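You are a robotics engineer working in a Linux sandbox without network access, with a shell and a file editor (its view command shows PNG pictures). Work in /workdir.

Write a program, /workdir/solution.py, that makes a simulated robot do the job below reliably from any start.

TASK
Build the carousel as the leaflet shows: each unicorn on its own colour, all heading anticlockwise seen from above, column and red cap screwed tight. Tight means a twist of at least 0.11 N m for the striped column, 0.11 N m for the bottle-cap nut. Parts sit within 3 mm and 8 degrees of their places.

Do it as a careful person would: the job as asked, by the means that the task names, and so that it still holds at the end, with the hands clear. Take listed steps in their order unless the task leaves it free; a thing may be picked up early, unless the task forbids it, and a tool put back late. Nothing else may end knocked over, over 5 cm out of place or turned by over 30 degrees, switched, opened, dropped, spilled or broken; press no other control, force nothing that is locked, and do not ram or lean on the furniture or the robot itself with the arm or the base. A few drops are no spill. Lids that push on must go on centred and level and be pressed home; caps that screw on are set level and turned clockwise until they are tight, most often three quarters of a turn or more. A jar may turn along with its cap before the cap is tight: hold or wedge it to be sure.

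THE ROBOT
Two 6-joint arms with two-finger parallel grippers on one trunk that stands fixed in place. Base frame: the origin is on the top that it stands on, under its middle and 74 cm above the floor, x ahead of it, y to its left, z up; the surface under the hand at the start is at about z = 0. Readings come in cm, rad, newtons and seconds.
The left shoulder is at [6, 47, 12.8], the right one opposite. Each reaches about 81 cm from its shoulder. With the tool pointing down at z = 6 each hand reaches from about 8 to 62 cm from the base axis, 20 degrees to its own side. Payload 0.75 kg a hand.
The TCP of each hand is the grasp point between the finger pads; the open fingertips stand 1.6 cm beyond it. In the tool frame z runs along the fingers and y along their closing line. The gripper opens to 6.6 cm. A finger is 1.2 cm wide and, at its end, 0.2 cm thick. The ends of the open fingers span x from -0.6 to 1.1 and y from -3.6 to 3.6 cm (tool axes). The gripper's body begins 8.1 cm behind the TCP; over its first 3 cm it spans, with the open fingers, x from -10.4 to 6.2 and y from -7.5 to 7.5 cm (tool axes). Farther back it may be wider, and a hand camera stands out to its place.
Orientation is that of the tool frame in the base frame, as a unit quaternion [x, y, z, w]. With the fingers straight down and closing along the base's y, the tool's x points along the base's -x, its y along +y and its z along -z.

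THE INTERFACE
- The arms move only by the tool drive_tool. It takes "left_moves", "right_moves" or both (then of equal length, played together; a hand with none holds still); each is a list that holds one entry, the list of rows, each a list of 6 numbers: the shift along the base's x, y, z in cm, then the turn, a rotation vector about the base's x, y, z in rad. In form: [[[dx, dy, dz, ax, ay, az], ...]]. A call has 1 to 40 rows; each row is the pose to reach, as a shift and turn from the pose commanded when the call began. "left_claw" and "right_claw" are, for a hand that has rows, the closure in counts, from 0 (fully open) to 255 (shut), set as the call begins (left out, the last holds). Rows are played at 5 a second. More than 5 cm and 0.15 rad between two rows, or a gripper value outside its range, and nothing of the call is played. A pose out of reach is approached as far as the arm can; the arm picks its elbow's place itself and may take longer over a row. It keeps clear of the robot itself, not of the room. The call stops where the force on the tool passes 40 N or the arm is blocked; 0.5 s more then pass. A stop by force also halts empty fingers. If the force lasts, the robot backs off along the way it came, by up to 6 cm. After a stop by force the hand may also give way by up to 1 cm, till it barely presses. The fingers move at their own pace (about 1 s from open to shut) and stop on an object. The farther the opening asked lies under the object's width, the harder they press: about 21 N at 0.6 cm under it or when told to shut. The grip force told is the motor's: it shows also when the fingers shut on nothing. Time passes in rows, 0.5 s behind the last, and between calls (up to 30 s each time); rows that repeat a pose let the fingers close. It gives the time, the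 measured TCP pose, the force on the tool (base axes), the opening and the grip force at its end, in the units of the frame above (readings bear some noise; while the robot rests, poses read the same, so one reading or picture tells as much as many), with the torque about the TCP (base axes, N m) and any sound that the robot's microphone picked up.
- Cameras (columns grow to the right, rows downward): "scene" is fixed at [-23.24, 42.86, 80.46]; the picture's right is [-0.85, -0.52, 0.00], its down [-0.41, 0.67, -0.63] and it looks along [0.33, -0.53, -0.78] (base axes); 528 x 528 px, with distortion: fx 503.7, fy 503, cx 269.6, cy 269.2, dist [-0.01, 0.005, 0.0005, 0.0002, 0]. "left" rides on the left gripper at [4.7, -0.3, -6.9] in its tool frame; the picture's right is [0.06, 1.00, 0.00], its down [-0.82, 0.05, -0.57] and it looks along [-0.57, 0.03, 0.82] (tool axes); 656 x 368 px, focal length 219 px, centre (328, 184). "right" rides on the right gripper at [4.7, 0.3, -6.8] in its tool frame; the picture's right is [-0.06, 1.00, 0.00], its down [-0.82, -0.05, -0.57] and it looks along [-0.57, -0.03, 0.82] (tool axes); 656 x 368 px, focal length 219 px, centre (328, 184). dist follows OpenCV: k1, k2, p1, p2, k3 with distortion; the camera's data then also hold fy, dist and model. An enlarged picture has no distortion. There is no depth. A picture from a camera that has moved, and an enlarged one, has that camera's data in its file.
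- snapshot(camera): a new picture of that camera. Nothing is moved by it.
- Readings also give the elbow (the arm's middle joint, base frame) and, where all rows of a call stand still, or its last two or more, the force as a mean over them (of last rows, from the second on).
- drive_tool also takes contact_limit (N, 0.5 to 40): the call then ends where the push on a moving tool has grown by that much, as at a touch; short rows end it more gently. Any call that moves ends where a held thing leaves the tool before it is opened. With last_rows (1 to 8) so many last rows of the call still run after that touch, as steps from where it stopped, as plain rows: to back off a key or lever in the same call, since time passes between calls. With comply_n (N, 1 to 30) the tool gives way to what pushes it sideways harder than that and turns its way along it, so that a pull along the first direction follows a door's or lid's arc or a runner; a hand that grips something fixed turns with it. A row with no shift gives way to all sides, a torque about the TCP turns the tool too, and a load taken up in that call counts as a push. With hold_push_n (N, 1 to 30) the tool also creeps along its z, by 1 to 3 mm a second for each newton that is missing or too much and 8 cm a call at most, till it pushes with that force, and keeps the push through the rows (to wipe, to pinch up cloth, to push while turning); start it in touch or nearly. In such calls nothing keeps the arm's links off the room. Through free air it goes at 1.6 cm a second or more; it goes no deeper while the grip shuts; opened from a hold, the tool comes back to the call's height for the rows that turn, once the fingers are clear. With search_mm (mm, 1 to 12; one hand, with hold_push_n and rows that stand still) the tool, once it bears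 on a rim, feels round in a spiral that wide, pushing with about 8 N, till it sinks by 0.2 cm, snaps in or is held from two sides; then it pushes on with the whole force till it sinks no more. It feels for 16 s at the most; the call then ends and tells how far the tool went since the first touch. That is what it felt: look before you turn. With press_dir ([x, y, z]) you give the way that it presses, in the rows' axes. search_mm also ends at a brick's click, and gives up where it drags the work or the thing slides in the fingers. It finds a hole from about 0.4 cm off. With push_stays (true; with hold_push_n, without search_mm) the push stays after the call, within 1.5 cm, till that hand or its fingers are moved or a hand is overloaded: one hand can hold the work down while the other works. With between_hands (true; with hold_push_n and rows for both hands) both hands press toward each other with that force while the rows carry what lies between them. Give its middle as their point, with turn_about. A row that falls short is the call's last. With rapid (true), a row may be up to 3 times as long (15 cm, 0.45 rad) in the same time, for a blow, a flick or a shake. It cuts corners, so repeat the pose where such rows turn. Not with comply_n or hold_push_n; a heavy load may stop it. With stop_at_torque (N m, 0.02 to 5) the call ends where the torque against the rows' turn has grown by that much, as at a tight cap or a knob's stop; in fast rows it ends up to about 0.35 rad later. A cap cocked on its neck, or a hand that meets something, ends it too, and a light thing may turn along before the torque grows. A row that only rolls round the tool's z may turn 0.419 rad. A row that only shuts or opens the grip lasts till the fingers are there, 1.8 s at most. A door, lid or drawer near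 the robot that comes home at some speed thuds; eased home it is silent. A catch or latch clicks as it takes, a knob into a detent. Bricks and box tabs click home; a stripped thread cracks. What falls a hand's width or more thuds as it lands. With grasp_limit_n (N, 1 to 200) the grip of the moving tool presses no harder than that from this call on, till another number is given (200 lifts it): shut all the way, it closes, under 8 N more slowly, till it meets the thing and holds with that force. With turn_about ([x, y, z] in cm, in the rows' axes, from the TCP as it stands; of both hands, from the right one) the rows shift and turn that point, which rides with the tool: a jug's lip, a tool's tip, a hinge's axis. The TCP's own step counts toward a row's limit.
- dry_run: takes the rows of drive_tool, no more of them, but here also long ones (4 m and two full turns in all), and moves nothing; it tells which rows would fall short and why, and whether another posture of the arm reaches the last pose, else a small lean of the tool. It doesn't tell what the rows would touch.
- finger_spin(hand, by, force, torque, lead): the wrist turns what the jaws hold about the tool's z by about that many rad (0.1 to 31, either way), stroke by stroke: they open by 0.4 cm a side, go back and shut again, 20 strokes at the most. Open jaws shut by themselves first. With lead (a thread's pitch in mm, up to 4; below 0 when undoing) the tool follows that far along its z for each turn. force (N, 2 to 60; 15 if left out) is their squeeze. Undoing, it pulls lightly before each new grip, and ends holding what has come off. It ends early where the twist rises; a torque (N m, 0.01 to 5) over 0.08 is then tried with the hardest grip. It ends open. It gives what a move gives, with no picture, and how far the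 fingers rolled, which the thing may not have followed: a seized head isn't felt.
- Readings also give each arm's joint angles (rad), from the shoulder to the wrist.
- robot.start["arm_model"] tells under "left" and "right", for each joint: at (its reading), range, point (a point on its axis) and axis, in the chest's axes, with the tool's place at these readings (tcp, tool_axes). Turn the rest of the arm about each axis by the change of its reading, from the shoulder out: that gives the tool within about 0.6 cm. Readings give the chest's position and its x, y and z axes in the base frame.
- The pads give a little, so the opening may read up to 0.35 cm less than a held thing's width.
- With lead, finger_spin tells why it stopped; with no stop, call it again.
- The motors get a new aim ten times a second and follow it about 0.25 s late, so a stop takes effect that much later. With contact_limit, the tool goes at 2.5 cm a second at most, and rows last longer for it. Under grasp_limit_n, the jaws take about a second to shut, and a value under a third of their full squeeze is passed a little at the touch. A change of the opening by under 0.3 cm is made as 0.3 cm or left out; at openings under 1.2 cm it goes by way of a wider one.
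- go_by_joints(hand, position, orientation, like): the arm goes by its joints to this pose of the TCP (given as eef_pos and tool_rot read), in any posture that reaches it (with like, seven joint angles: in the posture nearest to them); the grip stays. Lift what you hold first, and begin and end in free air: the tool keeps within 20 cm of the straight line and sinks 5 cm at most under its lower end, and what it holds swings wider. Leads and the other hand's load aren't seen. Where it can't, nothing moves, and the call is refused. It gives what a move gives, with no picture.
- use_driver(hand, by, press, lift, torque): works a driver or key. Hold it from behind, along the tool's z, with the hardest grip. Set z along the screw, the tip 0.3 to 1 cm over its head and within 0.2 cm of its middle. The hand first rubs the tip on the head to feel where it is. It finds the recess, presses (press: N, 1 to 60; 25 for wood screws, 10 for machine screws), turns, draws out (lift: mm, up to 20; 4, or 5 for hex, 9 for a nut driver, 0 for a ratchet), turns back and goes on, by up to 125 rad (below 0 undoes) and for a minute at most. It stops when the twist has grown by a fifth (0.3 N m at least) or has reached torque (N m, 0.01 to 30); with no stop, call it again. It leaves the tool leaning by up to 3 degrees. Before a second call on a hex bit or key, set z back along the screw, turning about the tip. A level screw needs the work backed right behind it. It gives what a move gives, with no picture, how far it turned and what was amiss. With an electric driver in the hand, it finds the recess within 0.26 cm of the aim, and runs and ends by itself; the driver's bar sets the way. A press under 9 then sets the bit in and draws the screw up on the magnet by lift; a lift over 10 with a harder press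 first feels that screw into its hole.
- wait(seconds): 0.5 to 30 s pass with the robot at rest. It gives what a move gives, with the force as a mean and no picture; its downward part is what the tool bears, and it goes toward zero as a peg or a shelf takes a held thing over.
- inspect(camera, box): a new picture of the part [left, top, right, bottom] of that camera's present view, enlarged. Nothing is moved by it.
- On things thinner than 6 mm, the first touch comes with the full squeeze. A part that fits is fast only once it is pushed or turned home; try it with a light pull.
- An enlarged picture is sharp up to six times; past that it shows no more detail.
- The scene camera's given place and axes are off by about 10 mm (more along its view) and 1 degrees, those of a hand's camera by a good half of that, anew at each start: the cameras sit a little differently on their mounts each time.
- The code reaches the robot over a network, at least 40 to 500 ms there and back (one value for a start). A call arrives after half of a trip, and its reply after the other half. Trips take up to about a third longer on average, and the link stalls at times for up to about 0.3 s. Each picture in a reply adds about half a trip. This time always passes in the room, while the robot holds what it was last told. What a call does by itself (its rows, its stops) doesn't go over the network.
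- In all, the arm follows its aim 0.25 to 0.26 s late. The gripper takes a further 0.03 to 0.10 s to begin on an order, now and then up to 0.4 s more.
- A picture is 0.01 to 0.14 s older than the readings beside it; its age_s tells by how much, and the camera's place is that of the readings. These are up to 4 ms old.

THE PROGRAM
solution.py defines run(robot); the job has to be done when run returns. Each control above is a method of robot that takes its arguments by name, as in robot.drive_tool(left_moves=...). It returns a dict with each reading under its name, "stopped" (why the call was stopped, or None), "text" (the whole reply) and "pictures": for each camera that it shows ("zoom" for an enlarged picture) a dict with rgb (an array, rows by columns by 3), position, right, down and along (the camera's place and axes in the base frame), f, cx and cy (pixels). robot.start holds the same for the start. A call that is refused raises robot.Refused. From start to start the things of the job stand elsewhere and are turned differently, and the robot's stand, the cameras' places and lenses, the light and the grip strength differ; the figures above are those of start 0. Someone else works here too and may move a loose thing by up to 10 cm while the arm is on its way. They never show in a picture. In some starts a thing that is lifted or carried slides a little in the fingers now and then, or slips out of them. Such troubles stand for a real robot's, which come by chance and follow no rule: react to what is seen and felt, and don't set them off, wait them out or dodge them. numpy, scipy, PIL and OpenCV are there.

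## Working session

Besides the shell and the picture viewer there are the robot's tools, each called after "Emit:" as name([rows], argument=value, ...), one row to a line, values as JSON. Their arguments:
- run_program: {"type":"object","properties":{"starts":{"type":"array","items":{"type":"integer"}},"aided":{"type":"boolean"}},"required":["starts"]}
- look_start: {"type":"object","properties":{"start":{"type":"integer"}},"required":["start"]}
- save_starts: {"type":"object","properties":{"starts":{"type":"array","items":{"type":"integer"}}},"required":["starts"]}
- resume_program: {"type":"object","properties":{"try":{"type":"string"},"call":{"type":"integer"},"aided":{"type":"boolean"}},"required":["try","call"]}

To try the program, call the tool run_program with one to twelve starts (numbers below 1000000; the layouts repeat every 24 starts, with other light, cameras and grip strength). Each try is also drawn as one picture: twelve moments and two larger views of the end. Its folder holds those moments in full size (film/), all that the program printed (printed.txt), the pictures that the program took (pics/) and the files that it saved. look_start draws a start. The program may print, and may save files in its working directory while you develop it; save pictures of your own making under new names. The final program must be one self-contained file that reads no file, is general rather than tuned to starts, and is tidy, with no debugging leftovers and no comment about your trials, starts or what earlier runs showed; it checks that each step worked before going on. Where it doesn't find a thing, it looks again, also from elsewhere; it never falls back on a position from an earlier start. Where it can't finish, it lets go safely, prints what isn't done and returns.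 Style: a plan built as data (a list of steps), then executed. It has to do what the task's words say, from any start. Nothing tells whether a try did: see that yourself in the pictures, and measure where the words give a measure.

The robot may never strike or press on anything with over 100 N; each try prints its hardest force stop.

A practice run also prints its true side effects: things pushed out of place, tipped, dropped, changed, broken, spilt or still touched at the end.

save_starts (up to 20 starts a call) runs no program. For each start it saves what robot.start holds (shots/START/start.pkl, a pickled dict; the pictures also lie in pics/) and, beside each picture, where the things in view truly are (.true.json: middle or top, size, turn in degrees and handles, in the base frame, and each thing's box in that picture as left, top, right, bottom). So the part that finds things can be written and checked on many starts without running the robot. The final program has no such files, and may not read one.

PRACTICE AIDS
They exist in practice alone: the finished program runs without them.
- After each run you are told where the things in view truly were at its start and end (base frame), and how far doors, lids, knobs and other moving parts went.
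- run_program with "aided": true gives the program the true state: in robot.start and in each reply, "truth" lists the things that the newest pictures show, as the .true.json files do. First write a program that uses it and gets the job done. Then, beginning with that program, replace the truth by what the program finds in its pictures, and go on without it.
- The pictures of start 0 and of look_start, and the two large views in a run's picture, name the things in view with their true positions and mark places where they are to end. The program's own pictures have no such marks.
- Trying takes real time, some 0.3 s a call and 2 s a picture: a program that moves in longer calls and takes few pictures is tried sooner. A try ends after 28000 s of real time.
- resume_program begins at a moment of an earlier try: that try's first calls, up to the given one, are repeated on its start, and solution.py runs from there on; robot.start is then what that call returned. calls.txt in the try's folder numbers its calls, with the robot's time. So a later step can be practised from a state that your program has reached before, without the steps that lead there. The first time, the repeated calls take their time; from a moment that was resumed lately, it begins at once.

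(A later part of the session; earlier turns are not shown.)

```bash
cd /workdir/s; cat f_job.py g_plan.py
```

```text
# ---------------------------------------------------------------- taking and placing

TIGHT = .11  # N m
PUSH = 15  # N; the hand leans down while it screws, so that the base does not turn along


class Job(Cell):
    """The moves that build the carousel."""

    def __init__(self, robot):
        super().__init__(robot)
        self.part, self.origin = None, None  # the part at hand, and where it was taken from
        self.watcher = None  # the arm that watches it
        self.misses = []  # the parts and tool poses with which taking has just failed

    def seat(self, part):
        """Where the part belongs."""
        if part in self.unicorns:
            return self.deck.T @ self.deck.slot(part.colour)
        return self.base.T @ pose(part.level * UP)

    def entry(self, part):
        """How far above its seat the part begins to engage."""
        if part in self.unicorns:
            return SLOT_TOP - .4
        return (7.6 if part.level < 7.6 else self.column.level + 12.4) - part.level

    def height(self, part):
        """How far the part is above its seat."""
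        return part.place[2] - self.seat(part)[2, 3]

    def offset(self, part):
        """How far a unicorn's middle is off its place: forward, inward and up."""
        middle = part.corners[:, 2].max() / 2 * UP
        return moved(inv(self.seat(part)) @ part.T, middle) - middle

    def marks(self, part):
        """The parts of the carousel by which the seat of this one is found."""
        if part in self.unicorns:
            return [self.deck]
        return {self.column: [self.base, self.deck], self.canopy: [self.deck, self.column],
                self.cap: [self.canopy, self.column]}.get(part, [self.base])

    # ------------------------------------------------------------ choosing

    def settings(self, arm, part, grip):
        """The part's poses at its seat that the hand can serve with this grip, best first, each after its mark."""
        room, seat, choices = self.gauge(arm, part.width + 1.2, [part], False), self.seat(part), []
        for T in [seat] if part.flat else [seat @ yawed(yaw) for yaw in range(0, 360, 15)]:
            tool = T @ inv(grip)
            q = arm.solve(raised(tool, self.entry(part) + 1.5))
            if q is not None and arm.solve(tool, q) is not None and room(tool) > .2:
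                choices.append((arm.ease(q) + min(room(tool), 2), T))
        return sorted(choices, key=lambda choice: -choice[0])

    def missed(self, T):
        """How often taking a part has just failed at about this tool pose."""
        return sum(norm(gap_to(T, miss) / np.repeat([3, .4], 3)) < 1 for _, miss in self.misses)

    def choose_grasp(self, arm, part):
        """The best tool pose for taking the part, in the part's frame, after a mark for how good it is."""
        room, choices, setting = self.gauge(arm, part.width + 1.6, [part], False), [], {}
        for grasp in part.grasps():
            T = part.T @ grasp
            gap = min(room(T), room(raised(T, 3)))
            q = arm.solve(T) if gap > .15 else None
            if q is not None and arm.solve(raised(T, 7), q) is not None:
                kind = tuple(np.round((grasp[:3, :3] if part.flat else grasp[2, :3]).ravel(), 2))
                if kind not in setting:
                    setting[kind] = max([mark for mark, _ in self.settings(arm, part, inv(grasp))], default=-20)
                mark = 2 * min(gap, 1.5) + arm.ease(q) + setting[kind] - (180 - tilt_of(T)) / 60 - self.missed(T)
                choices.append((mark, grasp))
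        choices.sort(key=lambda choice: -choice[0])
        margins = (OPEN, .6), (part.width + 1.6, .6), (part.width + 1.6, 0)
        return next(((mark, grasp) for opening, spare in margins for mark, grasp in choices
                     if mark > -9 and arm.clears_itself(part.T @ grasp, opening, spare)), (-9, None))

    def choose(self, parts):
        """The mark, hand, part and grasp with which one of these parts is best brought to its seat."""
        choices = [(mark - 3 * ramp(norm(part.place - arm.shoulder), 35, 65), arm, part, grasp)
                   for arm in self.arms for part in parts if norm(part.place - arm.shoulder) < 70
                   for mark, grasp in [self.choose_grasp(arm, part)] if mark > -9]
        return max(choices, key=lambda choice: choice[0], default=(-9, None, None, None))

    def choose_prod(self, parts, turn):
        """The hand, unicorn and way with which one of these is best tipped back and the deck turned on, or None."""
        deck, choices = self.deck.T, []
        for arm, part in product(self.arms, parts):
            self.put(self.deck, deck @ yawed(-turn))
            later = self.gauge(arm, 0, [part])
            self.put(self.deck, deck)
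            room = self.gauge(arm, 0, [part])
            for way in part.prods(turn):
                poses = part.T @ way
                gap = min(*map(room, poses[:3]), *map(later, poses[3:]))
                first = arm.solve(poses[0]) if gap > .5 else None
                path = [None] if first is None else [arm.solve(T, first) for T in poses]
                if all(q is not None for q in path):
                    choices.append((min(map(arm.ease, path)) + min(gap, 1.5) - self.missed(poses[0]), (arm, part, way)))
        return max(choices, key=lambda choice: choice[0], default=(0, None))[1]

    # ------------------------------------------------------------ seeing closely

    def refit(self, arm, part, reach=.7):
        """Looks at a part that should be near where it is believed to be."""
        view, outline = self.look(arm, part.frame(reach + .5)), self.outline([part], part.T)
        slack = .8 * reach, part.wobble if part in self.built else part.slack
        for ways in ((0 * UP, .6 * UP, -.6 * UP, *ring(4) * .8), ring(10) * 1.4):
            fit = best_fit([view], outline, [shifted(part.T, reach * way) for way in ways], slack, reach, .7)
            if fit.share > .25 + reach / 5 and fit.support > 12:
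                part.T = part.upright(fit.T) if part.thread and part in self.built else fit.T
                return
        raise Trouble(f'the {part.name} is not where it was')

    def fit_load(self, arm, views):
        """Finds the load's pose in views that are given in the tool frame. It may have slipped between the pads.

        A flat one can be all but hidden in both views, and is then taken to sit as it did."""
        part, pad = arm.load, pose((.35, 0, 1))
        part.T, grip = arm.tool @ arm.grip, part.squared(arm.grip) if part.flat else arm.grip
        starts = [pad @ pose(turn=(0, tip, 0)) @ inv(pad) @ grip for tip in np.radians([0, -8, 8, -18, 18, -30, 30])]
        starts += [shifted(grip, way) for way in ((-.7, 0, 0), (.7, 0, 0), (0, 0, .7), (0, 0, -.7), (0, 0, 1.4))]
        starts[1:1] = [grip @ yawed(turn) for turn in (-7, 7, -15, 15, -25, 25) if part is self.deck]
        fit = best_fit(views, self.outline([part], part.T), starts, part.play, .6, .6)
        if fit.share > .35:
            arm.grip = fit.T
        elif not part.flat:
            raise Trouble(f'the {part.name} is not in the hand as it should be')
        part.T = arm.tool @ arm.grip

    def check_load(self, arm):
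        """Sees with the hand's own camera how a round load sits in the fingers."""
        if not arm.load.flat:
            self.fit_load(arm, [self.look(arm, arm.load.frame(1)).moved(inv(arm.tool))])

    def watch(self, arm, points, mark, across, elevations):
        """Puts a hand where its camera sees these points and the mark, if it can along the line across."""
        middle, choices, scene = points.mean(0), [], moved(mark.T, mark.skin)
        for yaw in arm.heading(middle) + np.arange(-105, 106, 15):
            for elevation in elevations:
                for distance in (19, 23, 27):
                    poses = [arm.aimed(middle, yaw, elevation, distance, off) for off in (15, 30, 42)]
                    eye = moved(poses[0], arm.lens.T[:3, 3])
                    hidden = np.any([part.hides(moved(inv(part.T), points), moved(inv(part.T), eye), .12)
                                     for part in self.known()], axis=0).mean()
                    merit = (min(abs(bearing(yaw) @ across), .9) - 3 * hidden - distance / 50
                             - abs(elevation - elevations[0]) / 100)
                    choices += [(merit - k / 20 + arm.lens.sees(arm.lens.project(moved(inv(T), scene))).mean(), T)
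                                for k, T in enumerate(poses)]
        for T in self.free(arm, (T for _, T in sorted(choices, key=lambda choice: -choice[0])), 3):
            return self.travel(arm, T, opening=OPEN)
        raise Trouble(f'the {arm.side} hand finds no place to watch from')

    def watch_load(self, arm, across):
        """Puts the other hand where it sees the place at which the load goes on."""
        part = arm.load
        below = np.outer([-5.5, -5] if part.broad else [-1.6, -1, -.5, 0], UP)
        self.watch(self.other(arm), moved(raised(self.seat(part), self.entry(part) + 1.5), below), self.marks(part)[0],
                   across, (22, 14, 30))

    def register(self, view, parts, at, spun=14):
        """The move that takes these parts of the carousel to where the view shows them, or None.

        The deck may have spun by that many degrees."""
        rock = .04 if parts == [self.deck] else .012
        slack = (.5, (rock, rock, .03 if self.deck in parts else .001))
        starts = [shifted(at, view.T[:3, :3] @ way) for way in (0 * UP, *ring(4) * .7)]
        starts += [self.deck.T @ yawed(sign * turn) @ inv(self.deck.T) @ at
                   for turn in range(7, spun + 1, 7) for sign in (-1, 1) if self.deck in parts]
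        fit = best_fit([view], self.outline(parts, at), starts, slack, .7, .66)
        return fit.T @ inv(at) if fit.share > .5 and fit.support > 20 else None

    def measure(self, arm):
        """Sees from two sides how the held part stands to its seat. A broad one blocks its own hand's view."""
        part, marks, watcher, views = arm.load, self.marks(arm.load), self.other(arm), []
        for n, seer in enumerate((watcher if part.broad else arm, watcher)):
            if n and part.broad:
                self.watch_load(arm, unit(np.cross(UP, part.place - moved(watcher.tool, watcher.lens.T[:3, 3]))))
            view = self.look(seer, np.r_[marks[0].frame(.3), part.frame(.5)])
            move = self.register(view, marks, raised(self.seat(part), self.entry(part)))
            if move is None and seer is watcher:
                raise Trouble('the carousel is not where it was')
            if move is not None and seer is arm:
                self.put(self.base, move @ self.base.T)
                move = pose()
            if move is not None:
                views.append(view.moved(inv(move @ arm.tool)))
        self.fit_load(arm, views)

    def fit_seated(self, watcher, part, height):
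        """Looks at a part that should sit that much above its seat. Gives the fit, and how far off that place it is."""
        marks = self.marks(part)
        points = [moved(each.T, each.skin[::len(each.skin) // 12]) for each in [part] + marks[:part is self.canopy]]
        self.watch(watcher, np.concatenate(points), marks[0], part.T[:3, 1], (25, 35, 15))
        view = self.look(watcher, np.r_[marks[0].frame(.5), part.frame(.5)])
        move = self.register(view, marks, part.T)
        if move is None:
            raise Trouble('the carousel is not where it was')
        self.put(self.base, move @ self.base.T)
        seat = part.T = raised(self.seat(part), height) @ yawed(0 if part.flat else yaw_of(inv(self.base.T) @ part.T))
        slack = (.07, .07, .5), (.05, .05, part.slack[2] / 5)
        fit = best_fit([view], self.outline([part], seat), [raised(seat, z) for z in (0, .4, .9, 1.5)], slack, .4, .65)
        return fit, gap_to(seat, fit.T)

    def check_seat(self, watcher, part, height=0.):
        """Sees that a part that was let go sits at its seat, or that much above it. In doubt both hands have a look."""
        fits = []
        for arm in (watcher, self.other(watcher)):
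            self.rest(self.other(arm))
            fit, miss = self.fit_seated(arm, part, height)
            if fit.share > .4 and abs(miss[2]) < .22 and norm(miss[3:5]) < .12:
                return
            fits.append(fit)
        fit = max(fits, key=lambda fit: fit.share)
        if fit.share > .4:
            part.T = fit.T
        if fit.share <= .4 or not part.thread:
            self.built.remove(part)
        raise Trouble(f'the {part.name} does not sit in its place')

    def see_lean(self, parts):
        """Looks from both sides, low enough to see under the canopy, how these unicorns stand in their slots."""
        deck, views = self.deck, []
        for arm in self.arms:
            middle = deck.place + 3 * UP
            ways = [(arm.heading(middle) + arm.sign * turn, 22, 22) for turn in (-15, 25)]
            self.rest(self.other(arm))
            for view in self.views_of(arm, middle, 9, ways):
                move = self.register(view, [deck], deck.T, 180)
                if move is not None:
                    self.put(deck, move @ deck.T)
                    views.append(view.moved(inv(deck.T)))
        self.rest(arm)
        if not views:
            raise Trouble('the carousel is not where it was')
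        for part in parts:
            slot, part.T = deck.slot(part.colour), self.seat(part)
            starts = [slot @ pose(turn=(aside, forward, 0)) for forward in (0, .07) for aside in (0, -.08, .08)]
            fit = best_fit(views, self.outline([part], part.T), starts, (.06, (.06, .06, .02)), .3, .85)
            if fit.share < .4:
                raise Trouble(f'the {part.name} does not sit in its place')
            part.T = deck.T @ fit.T

    # ------------------------------------------------------------ moves

    def close(self, arm, part):
        """Shuts the fingers on the part."""
        arm.set_opening(0)
        if not arm.holds(part):
            raise Trouble(f'the fingers missed the {part.name}')
        arm.load, arm.grip, part.held = part, part.squared(inv(arm.tool) @ part.T), True
        part.T = arm.tool @ arm.grip

    def take(self, arm, part, grasp):
        """Brings the fingers round the part, looking at it on the way, and shuts them."""
        self.rest(self.other(arm))
        self.misses.append((part, part.T @ grasp))
        was, top, room = part.place, part.clearance(grasp), self.gauge(arm, part.width + 1.6, [part], False)
        above = raised(part.T @ grasp, top + .5)
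        lookouts = [raised(above @ pose((0, y, 0)), more) for more in (1.5, 4.5, 0) for y in part.asides]
        lookouts = (T for T in lookouts if all(room(between(T, above, share)) > .5 for share in np.arange(0, 1, .2)))
        self.travel(arm, next(self.free(arm, lookouts, 1), above), opening=OPEN)
        self.refit(arm, part)
        arm.set_opening(part.width + 1.6)
< truncated lines 267-315 >
...elf, arm, turn):
        """Brings the load close and straight above its seat."""
        part = arm.load
        for _ in range(5):
            self.measure(arm)
            goal = raised(self.seat(part) @ turn, self.entry(part) + .6)
            miss = gap_to(part.T, goal)
            arm.settle(goal @ inv(arm.grip), .13)
            if norm(miss[:2]) < .3 and norm(miss[3:5]) < .035 and abs(miss[2]) < .6:
                return
        raise Trouble(f'the {part.name} cannot be lined up')

    def press_to(self, arm, seat, height, enough):
        """Tells whether the load has got down far enough, after a push to that height if it had not."""
        if self.height(arm.load) > enough - .15:
            arm.slide(raised(seat, height) @ inv(arm.grip), .4)
        return self.height(arm.load) < enough

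    def gets_home(self, arm, seat):
        """Whether the load, once it has engaged, gets as far as it goes without being screwed."""
        part, deck = arm.load, self.deck
        if part is self.cap:  # cocked on the stud, it would fall off when it is let go
            self.measure(arm)
            return self.height(part) < part.thread + .15 and norm(part.T[:2, 2]) < .09
        if not part.flat:
            return part.thread > 0 or self.press_to(arm, seat, -.1, .3) or self.press_to(arm, seat, -.4, .6)
        move = self.register(self.look(arm, deck.frame(.3)), [deck], deck.T)
        if move is not None:  # the deck rocks under the hand, and rights itself afterwards
            self.put(deck, shifted(deck.T, (moved(move, deck.place) - deck.place) * [1, 1, 0]) @ yawed(yaw_of(move)))
        return norm(gap_to(self.seat(part), part.T)[:2]) < .5 and self.height(part) < .8

    def insert(self, arm, turn):
        """Lowers the load onto its stud or into its slot. If it lands on the rim, it is lifted and lined up anew."""
        part = arm.load
        entry = self.entry(part)
        for _ in range(5):
            self.line_up(arm, turn)
            seat = self.seat(part) @ turn
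            arm.play(arm.way_to(*(seat @ pose((0, y, entry + z)) @ inv(arm.grip) for y, z in part.feel), pace=.24))
            if self.press_to(arm, seat, entry + part.feel[-1][1] - .4, entry - part.bite) and self.gets_home(arm, seat):
                return
            arm.slide(raised(seat, entry + 1) @ inv(arm.grip), .5)
        raise Trouble(f'the {part.name} does not go on')

    def deck_marks(self, waiting):
        """How well one of the waiting unicorns could be served, for each turn of the deck."""
        deck, marks = self.deck.T, {}
        for angle in range(-90, 91, 15):
            self.put(self.deck, deck @ yawed(angle))
            marks[angle] = self.choose(waiting)[0] - abs(angle) / 150
        self.put(self.deck, deck)
        return marks

    def best_turn(self, arm, hold, marks):
        """The best turn that a hand holding a unicorn at this tool pose can give the deck: mark, angle and path."""
        room, deck, best = self.gauge(arm, 2, self.built + self.unicorns, False), self.deck.T, (-99, 0, [])
        for way in (-1, 1):
            q, path = None, []
            for angle in way * np.arange(0, 95, 5):
                T = deck @ yawed(angle) @ inv(deck) @ hold
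                q = arm.solve(T, q)
                if q is None or room(T) < min(.4, .6 * room(hold)) or arm.solve(raised(T, 4), q) is None:
                    break
                path.append(q)
                if angle in marks:
                    best = max(best, (marks[angle] + arm.ease(q) / 3, angle, list(path)), key=lambda choice: choice[0])
        return best

    def turn_deck(self, arm, marks):
        """Turns the deck by the unicorn in the hand, so that the slot of one that is waiting gets easy to serve."""
        self.rest(self.other(arm))
        _, angle, path = self.best_turn(arm, raised(arm.tool, -.3 - self.height(arm.load)), marks)
        if angle:
            arm.play(path)
            self.put(self.deck, self.deck.T @ yawed(angle))

    def set_aside(self, waiting, least):
        """Sets a part aside, if that gets the mark for serving one of these above the least. Tells whether it did."""
        for other in self.known(*self.built, *self.unicorns, *self.fixtures, *waiting):
            was, other.T = other.T, None
            (mark, _, freed, _), other.T = self.choose(waiting), was
            _, arm, _, grasp = self.choose([other]) if mark > least else (0, None, None, None)
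            if arm is not None:
                spots = [T @ yawed(yaw) for T in self.bare_spot(arm, other, freed) for yaw in range(0, 360, 45)]
                room = self.gauge(arm, other.width + 1.6, [other], False)
                for T in spots:
                    if room(T @ grasp) > 1.5 and arm.solve(T @ grasp) is not None:
                        self.pick(arm, other, grasp)
                        self.origin = raised(T, -.1)
                        self.set_down(arm)
                        return True
        return False

    def bring_slot_round(self, waiting, least):
        """Turns the deck by a unicorn on it, if that gets the mark for serving a waiting one above the least."""
        marks = self.deck_marks(waiting)
        choices = [(self.best_turn(arm, T, marks)[0] - self.missed(T) - ramp(norm(T[:3, 3] - arm.shoulder), 40, 60),
                    arm, part, grasp)
                   for part in self.built if part.flat for arm in self.arms for grasp in part.grasps()
                   for T in [part.T @ grasp] if self.gauge(arm, 2, [part], False)(T) > .55]
        mark, arm, part, grasp = max(choices, key=lambda choice: choice[0], default=(-9, None, None, None))
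        if mark > least:
            self.take(arm, part, grasp)
            self.turn_deck(arm, marks)
            self.release(arm)
            part.T = self.seat(part)
            self.rest(arm)
            self.locate(arm)

    def nudge(self, arm, part, way):
        """Pushes a unicorn with the shut fingers, and leaves it slowly so that it doesn't rock forward again."""
        self.misses.append((part, part.T @ way[0]))
        arm.set_opening(0)
        self.travel(arm, part.T @ way[0])
        self.refit(arm, part)
        arm.settle(part.T @ way[1], .25)
        if arm.play(arm.way_to(*part.T @ way[2:], pace=.15)):
            raise Trouble(f'the {arm.side} hand met something')
        self.rest(arm)

    def regrip(self, arm, part):
        """Takes a part that sits on its thread anew, with the wrist turned back."""
        self.let_go(arm)
        arm.wind_back()
        part.T = pose(part.upright(part.T)[:3, 3])
        self.refit(arm, part, .8)
        arm.settle(part.T @ part.grasp(yaw_of(arm.tool @ hand_pose((0, 0, 0), 0))), .17)
        self.close(arm, part)
        T = part.T
        self.put(self.base, yawed(yaw_of(self.base.T), part.place * [1, 1, 0]))
        part.T = T

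    def take_to_screw(self, part):
        """Takes a part that sits on its thread from straight above, with the hand that reaches best."""
        choices = [(arm.ease(q * [1, 1, 1, 1, 1, 0]) - arm.clockwise * q[5] / 10, arm, grasp) for arm in self.arms
                   for grasp in map(part.grasp, range(0, 360, 10))
                   for q in [arm.solve(raised(part.T @ grasp, part.clearance(grasp) + .5))]
                   if q is not None and abs(q[5]) < ROLL]
        if not choices:
            raise Trouble(f'no hand can turn the {part.name}')
        _, arm, grasp = max(choices, key=lambda choice: choice[0])
        self.take(arm, part, grasp)
        return arm

    def set_down(self, arm):
        """Puts the load back where it was taken from."""
        part = arm.load
        self.travel(arm, raised(self.origin, 3) @ inv(arm.grip))
        arm.settle(raised(self.origin, 2) @ inv(arm.grip))
        arm.slide(self.origin @ inv(arm.grip), .3)
        self.release(arm)
        part.T = self.origin

    # ------------------------------------------------------------ steps

    def holder(self):
        return next((arm for arm in self.arms if arm.load), None)

    def put_on(self, parts):
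        """Takes the best placed of these parts to its seat, or goes on with that."""
        if self.part not in self.built:
            waiting, arm = [part for part in parts if part not in self.built], self.holder()
            if arm is None:
                choice = self.choose(waiting)
                if choice[0] < 0:
                    if not self.set_aside(waiting, choice[0] + 1.5) and waiting[0].flat:
                        self.bring_slot_round(waiting, choice[0] + 1.5)
                    choice = self.choose(waiting)
                _, arm, self.part, grasp = choice
                if arm is None:
                    self.part = waiting[0]
                    raise Trouble(f'no hand can get at the {self.part.name}')
                self.pick(arm, self.part, grasp)
            turn = self.bring(arm)
            self.insert(arm, turn)
            self.built.append(self.part)
            if len(waiting) > 1:
                self.turn_deck(arm, self.deck_marks([part for part in waiting if part is not self.part]))
                if self.height(self.part) > .9:
                    self.built.pop()
                    raise Trouble(f'the {self.part.name} came out of its slot')
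            if self.part is not self.column:
                self.release(arm)
                self.part.T = raised(self.seat(self.part) @ turn, self.part.thread)
                self.rest(arm)
            self.watcher = self.other(arm)
        if not self.holder():
            self.check_seat(self.watcher, self.part, self.part.thread)

    def screw(self, parts):
        """Screws a part down, stroke by stroke, and tightens it."""
        part = self.part = parts[0]
        if part not in self.built:
            self.put_on(parts)
        arm = self.holder() or self.take_to_screw(part)
        self.rest(self.other(arm))
        for stroke in range(16):
            push = PUSH + np.clip(2 * (stroke - 5), 0, 7)
            seated = arm.spin(part.place * [1, 1, 0], push)
            self.regrip(arm, part)
            if seated and arm.wring(part.place * [1, 1, 0], push, TIGHT + .09) > TIGHT + .07:
                self.release(arm)
                self.rest(arm)
                part.T = self.seat(part)
                self.locate(self.other(arm))
                return self.check_seat(self.other(arm), part)
        raise Trouble(f'the {part.name} does not get tight')

    def straighten(self, parts):
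        """Tips back unicorns that lean forward in their slots: leaning sideways as well, they are over 3 mm off.

        Under the canopy only those that are so far off are touched, and the deck is turned to get at them."""
        self.part, allowed = self.deck, .28 if self.canopy in self.built else 0
        for _ in range(8):
            self.see_lean(parts)
            leaning = [part for part in parts if self.offset(part)[0] > .11 and norm(self.offset(part)) > allowed]
            if not leaning:
                return
            prods = (self.choose_prod(parts if turn else leaning, turn) for turn in (0, 30, 18, 10))
            prod = next(filter(None, prods), None)
            if prod is None:
                break
            self.nudge(*prod)
        raise Trouble(f'the {leaning[0].name} leans in its slot')

    def clear_up(self, _):
        for arm in self.arms:
            self.rest(arm)

    def get_clear(self):
        """Frees both hands and takes them to rest. A part that is carried stays in the hand."""
        for arm in self.arms:
            arm.anchor()
            if arm.load and (arm.load in self.built or not arm.holds(arm.load)):
                self.let_go(arm)
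            elif not arm.load and arm.opening < 3.2:
                arm.set_opening(arm.opening + 1.6)
            if self.gauge(arm, arm.opening)(arm.tool) < 2.5:
                self.rise(arm, 6)
        for arm in sorted(self.arms, key=lambda arm: -arm.tool[2, 3] if not arm.load else 0):
            self.rest(arm)

    def recover(self):
        """After a mishap: gets clear, and looks where the carousel and the parts at hand are now."""
        self.get_clear()
        if self.holder() and self.holder().load is not self.part:
            self.set_down(self.holder())
            self.get_clear()
        parts = [part for part in self.parts if part is self.part or part in dict(self.misses)]
        if parts:
            free = [arm for arm in self.arms if not arm.load]
            arm = min(free, key=lambda arm: norm(parts[0].place - arm.shoulder))
            self.locate(arm)
            for part in parts:
                if part.flat and part in self.built:
                    part.T = self.seat(part)
                elif part not in self.built and not part.held:
                    with suppress(Trouble):
                        self.find_again(arm, part)

    def give_up(self):
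        """Lets go of everything without a drop."""
        try:
            self.get_clear()
            if self.holder():
                self.set_down(self.holder())
                self.get_clear()
        except Trouble as trouble:
            print(f'The hands could not be cleared: {trouble}.')


# ---------------------------------------------------------------- the plan

UNICORNS = [f'{colour} unicorn' for colour in COLOURS]
ATTEMPTS = 5

# What is to be done, the step that does it, and the parts that it is about.
PLAN = [('finding the base', Job.calibrate, []),
        ('finding the parts', Job.survey, ['deck', 'canopy', 'column', *UNICORNS, 'cap', 'spacer']),
        ('spacer on the stud', Job.put_on, ['spacer']),
        ('deck on the spacer', Job.put_on, ['deck']),
        ('column on the stud', Job.put_on, ['column']),
        ('column screwed tight', Job.screw, ['column']),
        *[(f'{nth} unicorn on its colour', Job.put_on, UNICORNS)
          for nth in ('first', 'second', 'third', 'fourth', 'fifth')],
        ('unicorns upright', Job.straighten, UNICORNS),
        ('canopy on the column', Job.put_on, ['canopy']),
        ('cap on the stud', Job.put_on, ['cap']),
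        ('cap screwed tight', Job.screw, ['cap']),
        ('unicorns within 3 mm of their places', Job.straighten, UNICORNS),
        ('hands clear', Job.clear_up, [])]


def carry_out(job, step, names):
    """Does one step, again after each mishap. Tells whether it worked."""
    job.part = None
    for attempt in range(ATTEMPTS):
        try:
            if attempt:
                job.recover()
            step(job, [part for part in job.parts if part.name in names])
            return True
        except Trouble as trouble:
            print(f'Trouble: {trouble}.')
    return False


def run(robot):
    job = Job(robot)
    for n, (_, step, names) in enumerate(PLAN):
        if not carry_out(job, step, names):
            job.give_up()
            print('Not done:', '; '.join(goal for goal, _, _ in PLAN[n:]))
            return
    print('The carousel is built.')
```

```bash
cd /workdir/s; cat c_parts.py
```

```text
# ---------------------------------------------------------------- the parts
# Each has its origin in the middle of its underside. level is where that lies in the finished carousel.

COLOURS = ['pink', 'yellow', 'green', 'blue', 'purple']  # the deck's fields, anticlockwise
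STUD = .39
TIP = 1.6  # the fingertips, beyond the grasp point
SQUASH = .7  # how much thinner a unicorn looks between the fingers
OWN_SHRINK = .12  # keeps a part from hiding its own outline
FLOOR, SLOT_RADIUS, SLOT_TOP = .44, 5.605, 1.61  # on the deck


def rings(n, *sizes):
    return np.concatenate([ring(n) * radius + z * UP for radius, z in sizes])


def stud_outline(low, top, eye):
    end = circle(.29, top, 16, '!wood').facing(eye, -1, .2)
    return flanks(STUD, low + .3, top - .2, eye, 20, '!wood') + [end]


def bore_outline(top):
    return [circle(.44, top - .11, 20, darker=1), circle(.56, top, 20, 'wood', 'wood', weight=.3)]


class Part:
    """A part made of upright cylinders: radius, bottom, top, and the place of the axis if it is off the middle."""
    name, solids, level, turns, lean = '', [], 0., [0], .03
    thread, wobble = 0., (.03, .03, .001)  # how far it screws down; how far off its turn may be once it is on
    flat, play = False, (.35, (.06, .06, .03))  # play: how far off its pose in the fingers may be
    feel, bite = [(0, -.8)], .35  # its way in (to the side, up) from where it begins to engage; how deep it must get
    asides = [0]  # how far to the side the hand goes for a look at it
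    width, hold, pitches = 0., (0, 0, 0), [0]  # between the pads; the pad's point that meets the axis, and how high

    def __init__(self):
        self.T, self.held = None, False
        self.cylinders = [(solid + (0, 0))[:5] for solid in self.solids]
        self.skin = np.concatenate([ring(int(7 + 4 * r)) * r + [x, y, z] for r, low, high, x, y in self.cylinders
                                    for z in np.linspace(low, high, int((high - low) / (1 + r / 2)) + 2)])

    @property
    def size(self):
        return np.ptp(self.skin, axis=0).max()

    @property
    def broad(self):
        return self.size > 13

    @property
    def slack(self):
        """How far off a guess of its turn may be, about each of its axes."""
        return np.array([self.lean, self.lean, .3 if len(self.turns) > 1 else .001])

    @property
    def place(self):
        return self.T[:3, 3]

    def frame(self, margin=1.):
        """Points around the part, for a picture to take in."""
        return moved(self.T, self.skin + margin * np.sign(self.skin - self.skin.mean(0)))

    def grasp(self, yaw, pitch=0):
        """A tool pose, in the part's frame, for taking it."""
        x, z, height = self.hold
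        return hand_pose(height * UP, yaw, pitch) @ pose((-x, 0, -z))

    def grasps(self):
        return [self.grasp(yaw, pitch) for pitch in self.pitches for yaw in range(0, 360, 8)]

    def clearance(self, grasp):
        """How far above this grasp the fingertips clear the part."""
        return max(self.skin[:, 2].max() - grasp[2, 3] + TIP, 2.5)

    def upright(self, T):
        """The upright pose in which the part is held at the same point as in T."""
        return yawed(yaw_of(T), moved(T, self.hold[2] * UP) - self.hold[2] * UP)

    def squared(self, grip):
        """The pose in the tool frame that the shutting fingers push the part into."""
        z = unit(grip[:3, 2] * [1, 0, 1])
        x = unit(np.cross(grip[:3, 1] * [not self.flat, 1, not self.flat], z))
        return pose(grip[:3, 3] * [1, 0, 1], np.c_[x, np.cross(z, x), z])

    def distance(self, X):
        """How far points lie outside the part."""
        sides = np.array([(norm(X[:, :2] - [x, y]) - r, np.maximum(low - X[:, 2], X[:, 2] - high))
                          for r, low, high, x, y in self.cylinders])
        return (np.linalg.norm(sides.clip(0), axis=1) + sides.max(1).clip(None, 0)).min(0)

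    def hides(self, X, eye, shrink=0.):
        """Whether the part stands between points and the eye."""
        way, hidden = eye - X, np.zeros(len(X), bool)
        rise = np.where(np.abs(way[:, 2]) < 1e-6, 1e-6, way[:, 2])
        for r, low, high, x, y in self.cylinders:
            enter, leave = np.sort([(z - X[:, 2]) / rise for z in (low + shrink, high - shrink)], axis=0).clip(0, 1)
            off = X[:, :2] - [x, y]
            nearest = np.clip(-(off * way[:, :2]).sum(1) / (norm(way[:, :2]) ** 2 + 1e-9), enter, leave)
            hidden |= (leave > enter) & (norm(off + way[:, :2] * nearest[:, None]) < r - shrink)
        return hidden

    def outline(self, eye):
        edges = merged(self.edges(eye))
        hidden = self.hides(np.concatenate([edge.X for edge in edges]), eye, OWN_SHRINK)
        for edge, gone in zip(edges, np.split(hidden, np.cumsum([len(edge.X) for edge in edges]))):
            edge.shown &= ~gone
        return edges


class Base(Part):
    name, solids = 'base', [(8, 0, 1.8), (7.7, 1.8, 2.2), (7.18, 2.2, 2.7), (6.9, 2.7, 3.03), (STUD + .15, 3.03, 7.6)]
    spots = [(rings(6, (3, 3), (6, 3)), 'wood', 1), (rings(16, (7.4, 2.2)), 'wood', 1),
             (rings(20, (9.2, 1.5)), '!wood', .85)]

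    def edges(self, eye):
        upper = rounded_rim(7.18, 3.03, .44, eye, 90, 'wood', '!wood')
        behind = upper.X + (upper.X - eye) * ((upper.X[:, 2] - 2.1) / (eye[2] - upper.X[:, 2]))[:, None]
        upper.shown &= norm(behind[:, :2]) > 8
        return [rounded_rim(8, 2.2, .445, eye, 90, 'wood', '!wood'), upper,
                circle(7.18, 2.2, 70, 'wood', 'wood', weight=.3).facing(eye, 1, .3),
                circle(STUD, 3.03, 12, '!wood', 'wood', weight=.5).facing(eye)] + stud_outline(3.03, 7.6, eye)

    def outline(self, eye):
        edges = self.edges(eye)
        for edge in edges[:3]:
            edge.shown &= ~self.hides(edge.X, eye, OWN_SHRINK)
        return edges


class Spacer(Part):
    name, solids, level, lean = 'spacer', [(1.3, 0, 1.4)], 3.03, .3
    width, hold, pitches = 2.6, (.35, 1, .95), [0, 15, 30]
    spots = [(rings(6, (.2, 1.25)), 'hole', .9), (rings(10, (.95, 1.4)), 'wood', 1),
             (rings(10, (.95, 1.4)), '!hole', .9)]

    def edges(self, eye):
        return [circle(1.3, 1.4, 50, 'wood'), circle(1.3, 0, 50, 'wood', weight=.4).facing(eye, 1, .1),
                *flanks(1.3, .1, 1.3, eye, 8, 'wood'), *bore_outline(1.4)]


class Deck(Part):
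    name, level, turns = 'deck', 4.43, range(0, 360, 15)
    width, hold, pitches = 2.8, (.35, 1, 1.45), [0, 15]
    solids = [(7, 0, FLOOR), (1.4, FLOOR, 2)] + [
        (.56, FLOOR, SLOT_TOP, *moved(yawed(72 * k), [SLOT_RADIUS, y, 0])[:2]) for k in range(5) for y in (-.35, .35)]
    spots = [(np.array([r * bearing(72 * k + a) + FLOOR * UP for r in (2.8, 5.9) for a in (-22, 22)]),
              colour + ' glare', 1) for k, colour in enumerate(COLOURS)]

    @staticmethod
    def slot(colour):
        """Where the unicorn of that colour stands on the deck."""
        return yawed(72 * COLOURS.index(colour)) @ yawed(90, (SLOT_RADIUS, 0, .4))

    def edges(self, eye):
        edges = [circle(7, FLOOR, 70, 'white', '!white', weight=.3).facing(eye, -1),
                 circle(7, 0, 70, 'grey', weight=.3).facing(eye, 1, .3), circle(1.4, 2, 40, 'wood'), *bore_outline(2)]
        half = np.pi / 5 - .037
        for k, colour in enumerate(COLOURS):
            middle, u, v = 2 * np.pi * k / 5, bearing(72 * k), bearing(72 * k + 90)
            mouth, paint = u * SLOT_RADIUS + SLOT_TOP * UP, colour + ' glare'
            edges.append(circle(6.8, FLOOR, 20, paint, '!' + colour, arc=(middle - .93 * half, middle + .93 * half)))
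            for sign in (-1, 1):
                spoke = bearing(np.degrees(middle + sign * half))
                edges.append(line(2 * spoke + FLOOR * UP, 6.5 * spoke + FLOOR * UP, 14, sign * np.cross(UP, spoke),
                                  paint, '!' + colour))
                for out, along, n in ((.172 * u, .38 * v, 8), (.476 * v, .12 * u, 3)):
                    side = mouth + sign * out
                    edges.append(line(side - along, side + along, n, sign * unit(out), 'any', paint, darker=1))
                for out, along, n in ((.495 * u, .7 * v, 10), (.8 * v, .42 * u, 6)):
                    side = mouth + sign * out
                    edges.append(line(side - along, side + along, n, sign * unit(out), paint, paint,
                                      darker=-1).facing(eye, 1, .2))
        return edges


class Column(Part):
    name, solids, level = 'column', [(1.25, 0, 8.5), (STUD, 8.5, 12.4)], 6.5
    width, hold, thread = 2.5, (.25, 0, 7), .5
    side = np.outer(np.linspace(.8, 6.5, 13), UP)
    spots = [(side, 'purple', .6), (side, '!purple', .3), (rings(8, (.9, 8.5)), 'wood', .9),
             (rings(10, (2.4, 8.5)), '!purple', .85)]

    def edges(self, eye):
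        return [circle(1.235, 8.5, 40, 'wood'), circle(1.235, 0, 40, 'wood', weight=.5).facing(eye, 1, .05),
                *flanks(1.255, .6, 8, eye, 40, 'purple white'), *stud_outline(8.5, 12.4, eye)]


class Canopy(Part):
    name, level = 'canopy', 13.27
    width, hold, pitches, feel, bite = 2.7, (.35, 1, 4.15), [15, 25], [(0, -2.7)], 2.2
    solids = [(7.2, 0, .96), (5.2, .96, 1.7), (3.2, 1.7, 2.5), (1.348, 2.5, 4.8)]
    roof = np.r_[rings(17, (3.5, 2.4)), rings(23, (6.3, 1.3))]
    spots = [(roof, 'pink', .6), (roof, '!pink', .35), (roof, 'pink white', 1), (rings(6, (.95, 4.8)), 'wood ribs', .9),
             (rings(14, (8.3, .5)), '!pink', 1)]

    def edges(self, eye):
        apex, slope, stripes = 3.7 * UP, .381, 'pink white'
        rim, distance = circle(7.2, .96, 120, stripes, '!pink'), max(norm(eye[:2]), 1e-6)
        rim.shown &= slope * rim.out @ eye + eye[2] > apex[2]
        edges = [rim, circle(7.2, 0, 90, stripes, '!pink').facing(eye, 1, .3),
                 *flanks(7.2, .05, .7, eye, 14, stripes, '!pink'), circle(1.348, 4.8, 40, 'wood'),
                 circle(1.348, 3.19, 30, 'wood', stripes, weight=.5).facing(eye),
                 *flanks(1.348, 3.4, 4.7, eye, 6, 'wood', '!wood'), *bore_outline(4.8)]
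        cosine = (apex[2] - eye[2]) / slope / distance
        for sign in (-1, 1) if abs(cosine) < .9 else ():
            u = bearing(np.degrees(np.arctan2(eye[1], eye[0]) + sign * np.arccos(cosine)))
            down = u - slope * UP
            edges.append(line(apex + 1.6 * down, apex + 7 * down, 24, unit(slope * u + UP), stripes, '!pink'))
        return edges


class Cap(Part):
    name, solids, level, lean = 'cap', [(1.5, 0, 1.4)], 18.07, .3
    width, hold, pitches, thread, bite = 3, (.3, 1, .95), [0, 15, 30, 37], .4, .22
    spots = [(rings(4, (.4, 1.4), (1.1, 1.4)), 'red', 1), (rings(10, (2.6, .7)), '!red', .9)]

    def edges(self, eye):
        return [rounded_rim(1.47, 1.4, .1, eye, 50, 'ribs', '!red'), circle(1.5, 0, 50, 'ribs', '!red').facing(eye),
                *flanks(1.5, .1, 1.2, eye, 12, 'ribs', '!red')]


class Unicorn(Part):
    """A flat figure on a stick, heading along its x."""
    turns, width, hold, asides = range(0, 360, 15), .35, (.35, .8, 4.1), [4.5, -4.5]
    flat, play, wobble = True, ((.3, .03, .3), (.008, .06, .008)), (.06, .06, .15)
    feel, bite = [(0, -.15), (.3, -.2), (-.3, -.25), (.3, -.3), (0, -.35), (0, -1.1)], .6
    # Runs of its rim: paint, half the thickness, corners (x, z).
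    rim = [('wood', .145, [(-.45, 3.3), (-.45, .14), (-.3, 0), (.3, 0), (.45, .14)]),
           ('coat', .2, [(.45, 3.32), (.71, 2.28), (.91, 2.18), (1.11, 2.29), (1.03, 3.3), (1.48, 3.16), (1.39, 2.42),
                         (1.58, 2.26), (1.79, 2.37), (1.92, 3.38), (1.4, 3.74), (1.49, 4.03), (1.42, 4.63),
                         (1.58, 5.13), (2.21, 4.95), (2.43, 5.12), (2.42, 5.41)]),
           ('horn', .145, [(1.73, 5.94), (2.06, 7.11)]),
           ('coat', .2, [(1.42, 6.13), (1.15, 6.12), (.93, 6.53)]),
           ('grey', .155, [(.91, 6.2), (.68, 6.08)]),
           ('coat', .2, [(-.06, 4.94), (-1.12, 4.83)]),
           ('grey', .155, [(-1.47, 4.69), (-2.21, 4.59), (-2.4, 4.34), (-2.28, 3.33), (-2.1, 3.33), (-1.82, 4.08)]),
           ('coat', .2, [(-1.68, 4.17), (-1.65, 3.87), (-1.54, 3.49), (-2.14, 2.4), (-1.99, 2.19), (-1.75, 2.21),
                         (-1.09, 3.32)])]
    solids = [(.45, 0, 3.3), (.8, 2.2, 4.8, -1.6, 0), (.8, 3.3, 5.5), (.8, 2.2, 7.1, 1.6, 0)]

    def __init__(self, colour):
        super().__init__()
        self.colour, self.name = colour, f'{colour} unicorn'
        self.corners = np.array([(x, 0, z) for _, _, run in self.rim for x, z in run])
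        self.sides = [(colour if paint == 'coat' else paint, half) for paint, half, run in self.rim for _ in run]
        self.skin = np.concatenate([self.corners + [0, y, 0] for y in (-.2, .2)])
        figure = np.ones((500, 500), np.uint8)
        cv2.fillPoly(figure, [np.round(self.corners[:, ::2] * 40 + [250, 100]).astype(np.int32)], 0)
        self.outside = np.subtract(*(cv2.distanceTransform(side, cv2.DIST_L2, 5) for side in (figure, 1 - figure))) / 40
        body = [(-1.3, 4.2), (-.9, 3.7), (0, 3.6), (.9, 3.8), (1, 4.5), (1.2, 5.3), (1.9, 5.4), (-1.8, 2.6), (1.6, 2.9)]
        head = [(1.2, 5.3), (1.9, 5.4), (1.5, 5.8), (2.2, 5.2), (1.7, 6.2), (1.85, 6.6)]
        self.spots = [(np.array([(x, 0, z) for x, z in body]), colour, 1),
                      (np.array([(x, y, 6) for x in (-1.5, 0) for y in (-1.3, 1.3)] + [(-3.4, 0, 4), (3.4, 0, 4)]),
                       '!' + colour, .7),
                      (np.array([(x, 0, z) for x, z in head]), colour + ' horn', 1)]

    def grasps(self):
        return [self.grasp(yaw, pitch) for yaw in (0, 180) for pitch in (-27, 27)]

    def prods(self, turn):
        """Ways for the shut fingers, in its frame, that tip it back and then turn the deck clockwise by turn.

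        They touch its horn from above or its nose from outside. Each way has three poses in and three poses out."""
        touches = [hand_pose((2.8, 0, 7.1), yaw) @ pose((-.4, 0, -.4)) for yaw in (90, 270, 70, 110, 250, 290)]
        touches += [hand_pose((3.05, 0, 5.4), yaw, pitch) @ yawed(roll) @ pose((-.4, 0, -.8))
                    for yaw in range(70, 151, 10) for pitch in (60, 70, 80) for roll in (0, 180)]
        swing, back = yawed(-turn, (0, SLOT_RADIUS, 0)) @ pose((0, -SLOT_RADIUS, 0)), pose((0, 0, -2))
        shifts = [(.6, 0, 0), *moved(swing, [(2.3, 0, 0), (3.2, 0, 0)]) - (3, 0, 0)]
        return np.array([(before @ back @ back, before @ back, before, beyond, after, after @ back @ back)
                         for T in touches for before, beyond, after in [[shifted(T, by) for by in shifts]]])

    def off_rim(self, X):
        cell = X[..., ::2] * 40 + [250, 100]
        within = cell.clip(0, 499)
        return self.outside[within[..., 1].astype(int), within[..., 0].astype(int)] + norm(cell - within) / 40

    def distance(self, X):
        return np.hypot(self.off_rim(X).clip(0), (np.abs(X[:, 1]) - .2).clip(0))

    def hides(self, X, eye, shrink=0.):
        way = unit(eye - X)
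        drift = np.where(np.abs(way[:, 1]) < 1e-4, 1e-4, way[:, 1])
        half = np.abs(X[:, 1]) - .005 if shrink == OWN_SHRINK else .2
        enter, leave = np.sort([(-half - X[:, 1]) / drift, (half - X[:, 1]) / drift], axis=0).clip(0, norm(X) + 7)
        rays = X + way * np.linspace(enter, leave, 24)[..., None]
        return (leave > enter) & (self.off_rim(rays) < .05 - shrink).any(0)

    def edges(self, eye):
        near = np.array([0, np.sign(eye[1]) or 1, 0])
        ends = np.roll(self.corners, -1, 0)
        outs = unit(np.cross([0, 1, 0], ends - self.corners))
        seen = ((eye - self.corners) * outs).sum(1) > 0
        edges, over_deck = [], self.place[2] > 3  # there it stands before its own colour
        for k, (a, b, out, (paint, half)) in enumerate(zip(self.corners, ends, outs, self.sides)):
            half *= SQUASH if self.held else 1
            paints = (paint, '!' + paint if paint == self.colour and not over_deck else 'any')
            a, b, n = .95 * a + .05 * b, .05 * a + .95 * b, int(norm(b - a) / .12) + 2
            if seen[k]:
                edges.append(line(a - half * near, b - half * near, n, -near, *paints))
            if seen[k] != (abs(eye[1]) > half):
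                edges.append(line(a + half * near, b + half * near, n, near if seen[k] else out, *paints))
            corner, before = self.corners[k], self.sides[k - 1][0]
            if seen[k] and seen[k - 1] and before != paint:
                edges.append(line(corner - .08 * near, corner + .08 * near, 3, unit(a - b), paint, before))
        return edges


class Trunk(Part):
    name, solids = 'trunk', [(5.7, 0, 8), (3.3, 8, 56), (8.5, 0, 16, 4, 47), (8.5, 0, 16, 4, -47)]


# ---------------------------------------------------------------- finding parts

def paint_scores(views, part, places):
    """How much the pictures look like the part at each of its turns and each of these places, from 0 to 1."""
    total, count = np.zeros((2, len(part.turns), len(places)))
    for view in views:
        spread = int(round(.2 * view.focal / max(view.T[2, 3], 12)))
        maps = [view.paint(paint, spread * (paint[0] != '!')) for _, paint, _ in part.spots]
        for k, turn in enumerate(part.turns):
            score, shown = np.ones(len(places)), []
            for (points, _, expected), likes in zip(part.spots, maps):
                uv = view.project(places[:, None] + moved(yawed(turn), points))
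                sees = view.sees(uv)
                score *= np.minimum((likes[view.pixels(uv)] * sees).sum(1) / sees.sum(1).clip(1) / expected, 1.05)
                shown.append(sees.mean(1))
            weight = (np.min(shown, axis=0) > .3) * np.mean(shown, axis=0) ** 2
            total[k] += score * weight
            count[k] += weight
    return total / (count + .4)


def candidates(views, part, low, high, others=(), most=3):
    """The likeliest upright poses of a part between two corners and clear of other parts, best first, with scores."""
    step = np.clip(part.size / 14, .3, 1.)
    places = np.stack(np.meshgrid(*[np.arange(a, b + .01, step) for a, b in zip(low, high)]), -1).reshape(-1, 3)
    points, paint, _ = part.spots[0]
    if not part.broad:
        middle = places + points.mean(0) * UP
        places = places[sum(view.paint(paint, 6)[view.pixels(view.project(middle))] for view in views) > .3]
    for other in others:
        places = places[other.distance(moved(inv(other.T), places + .3 * UP)) > .8]
    if not len(places):
        return []
    scores, found = paint_scores(views, part, places), []
    while len(found) < most and scores.max() > .08:
        turn, k = np.unravel_index(scores.argmax(), scores.shape)
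        found.append((scores[turn, k], yawed(part.turns[turn], places[k])))
        scores[:, norm(places - places[k]) < part.size / 2] = 0
    return found
```

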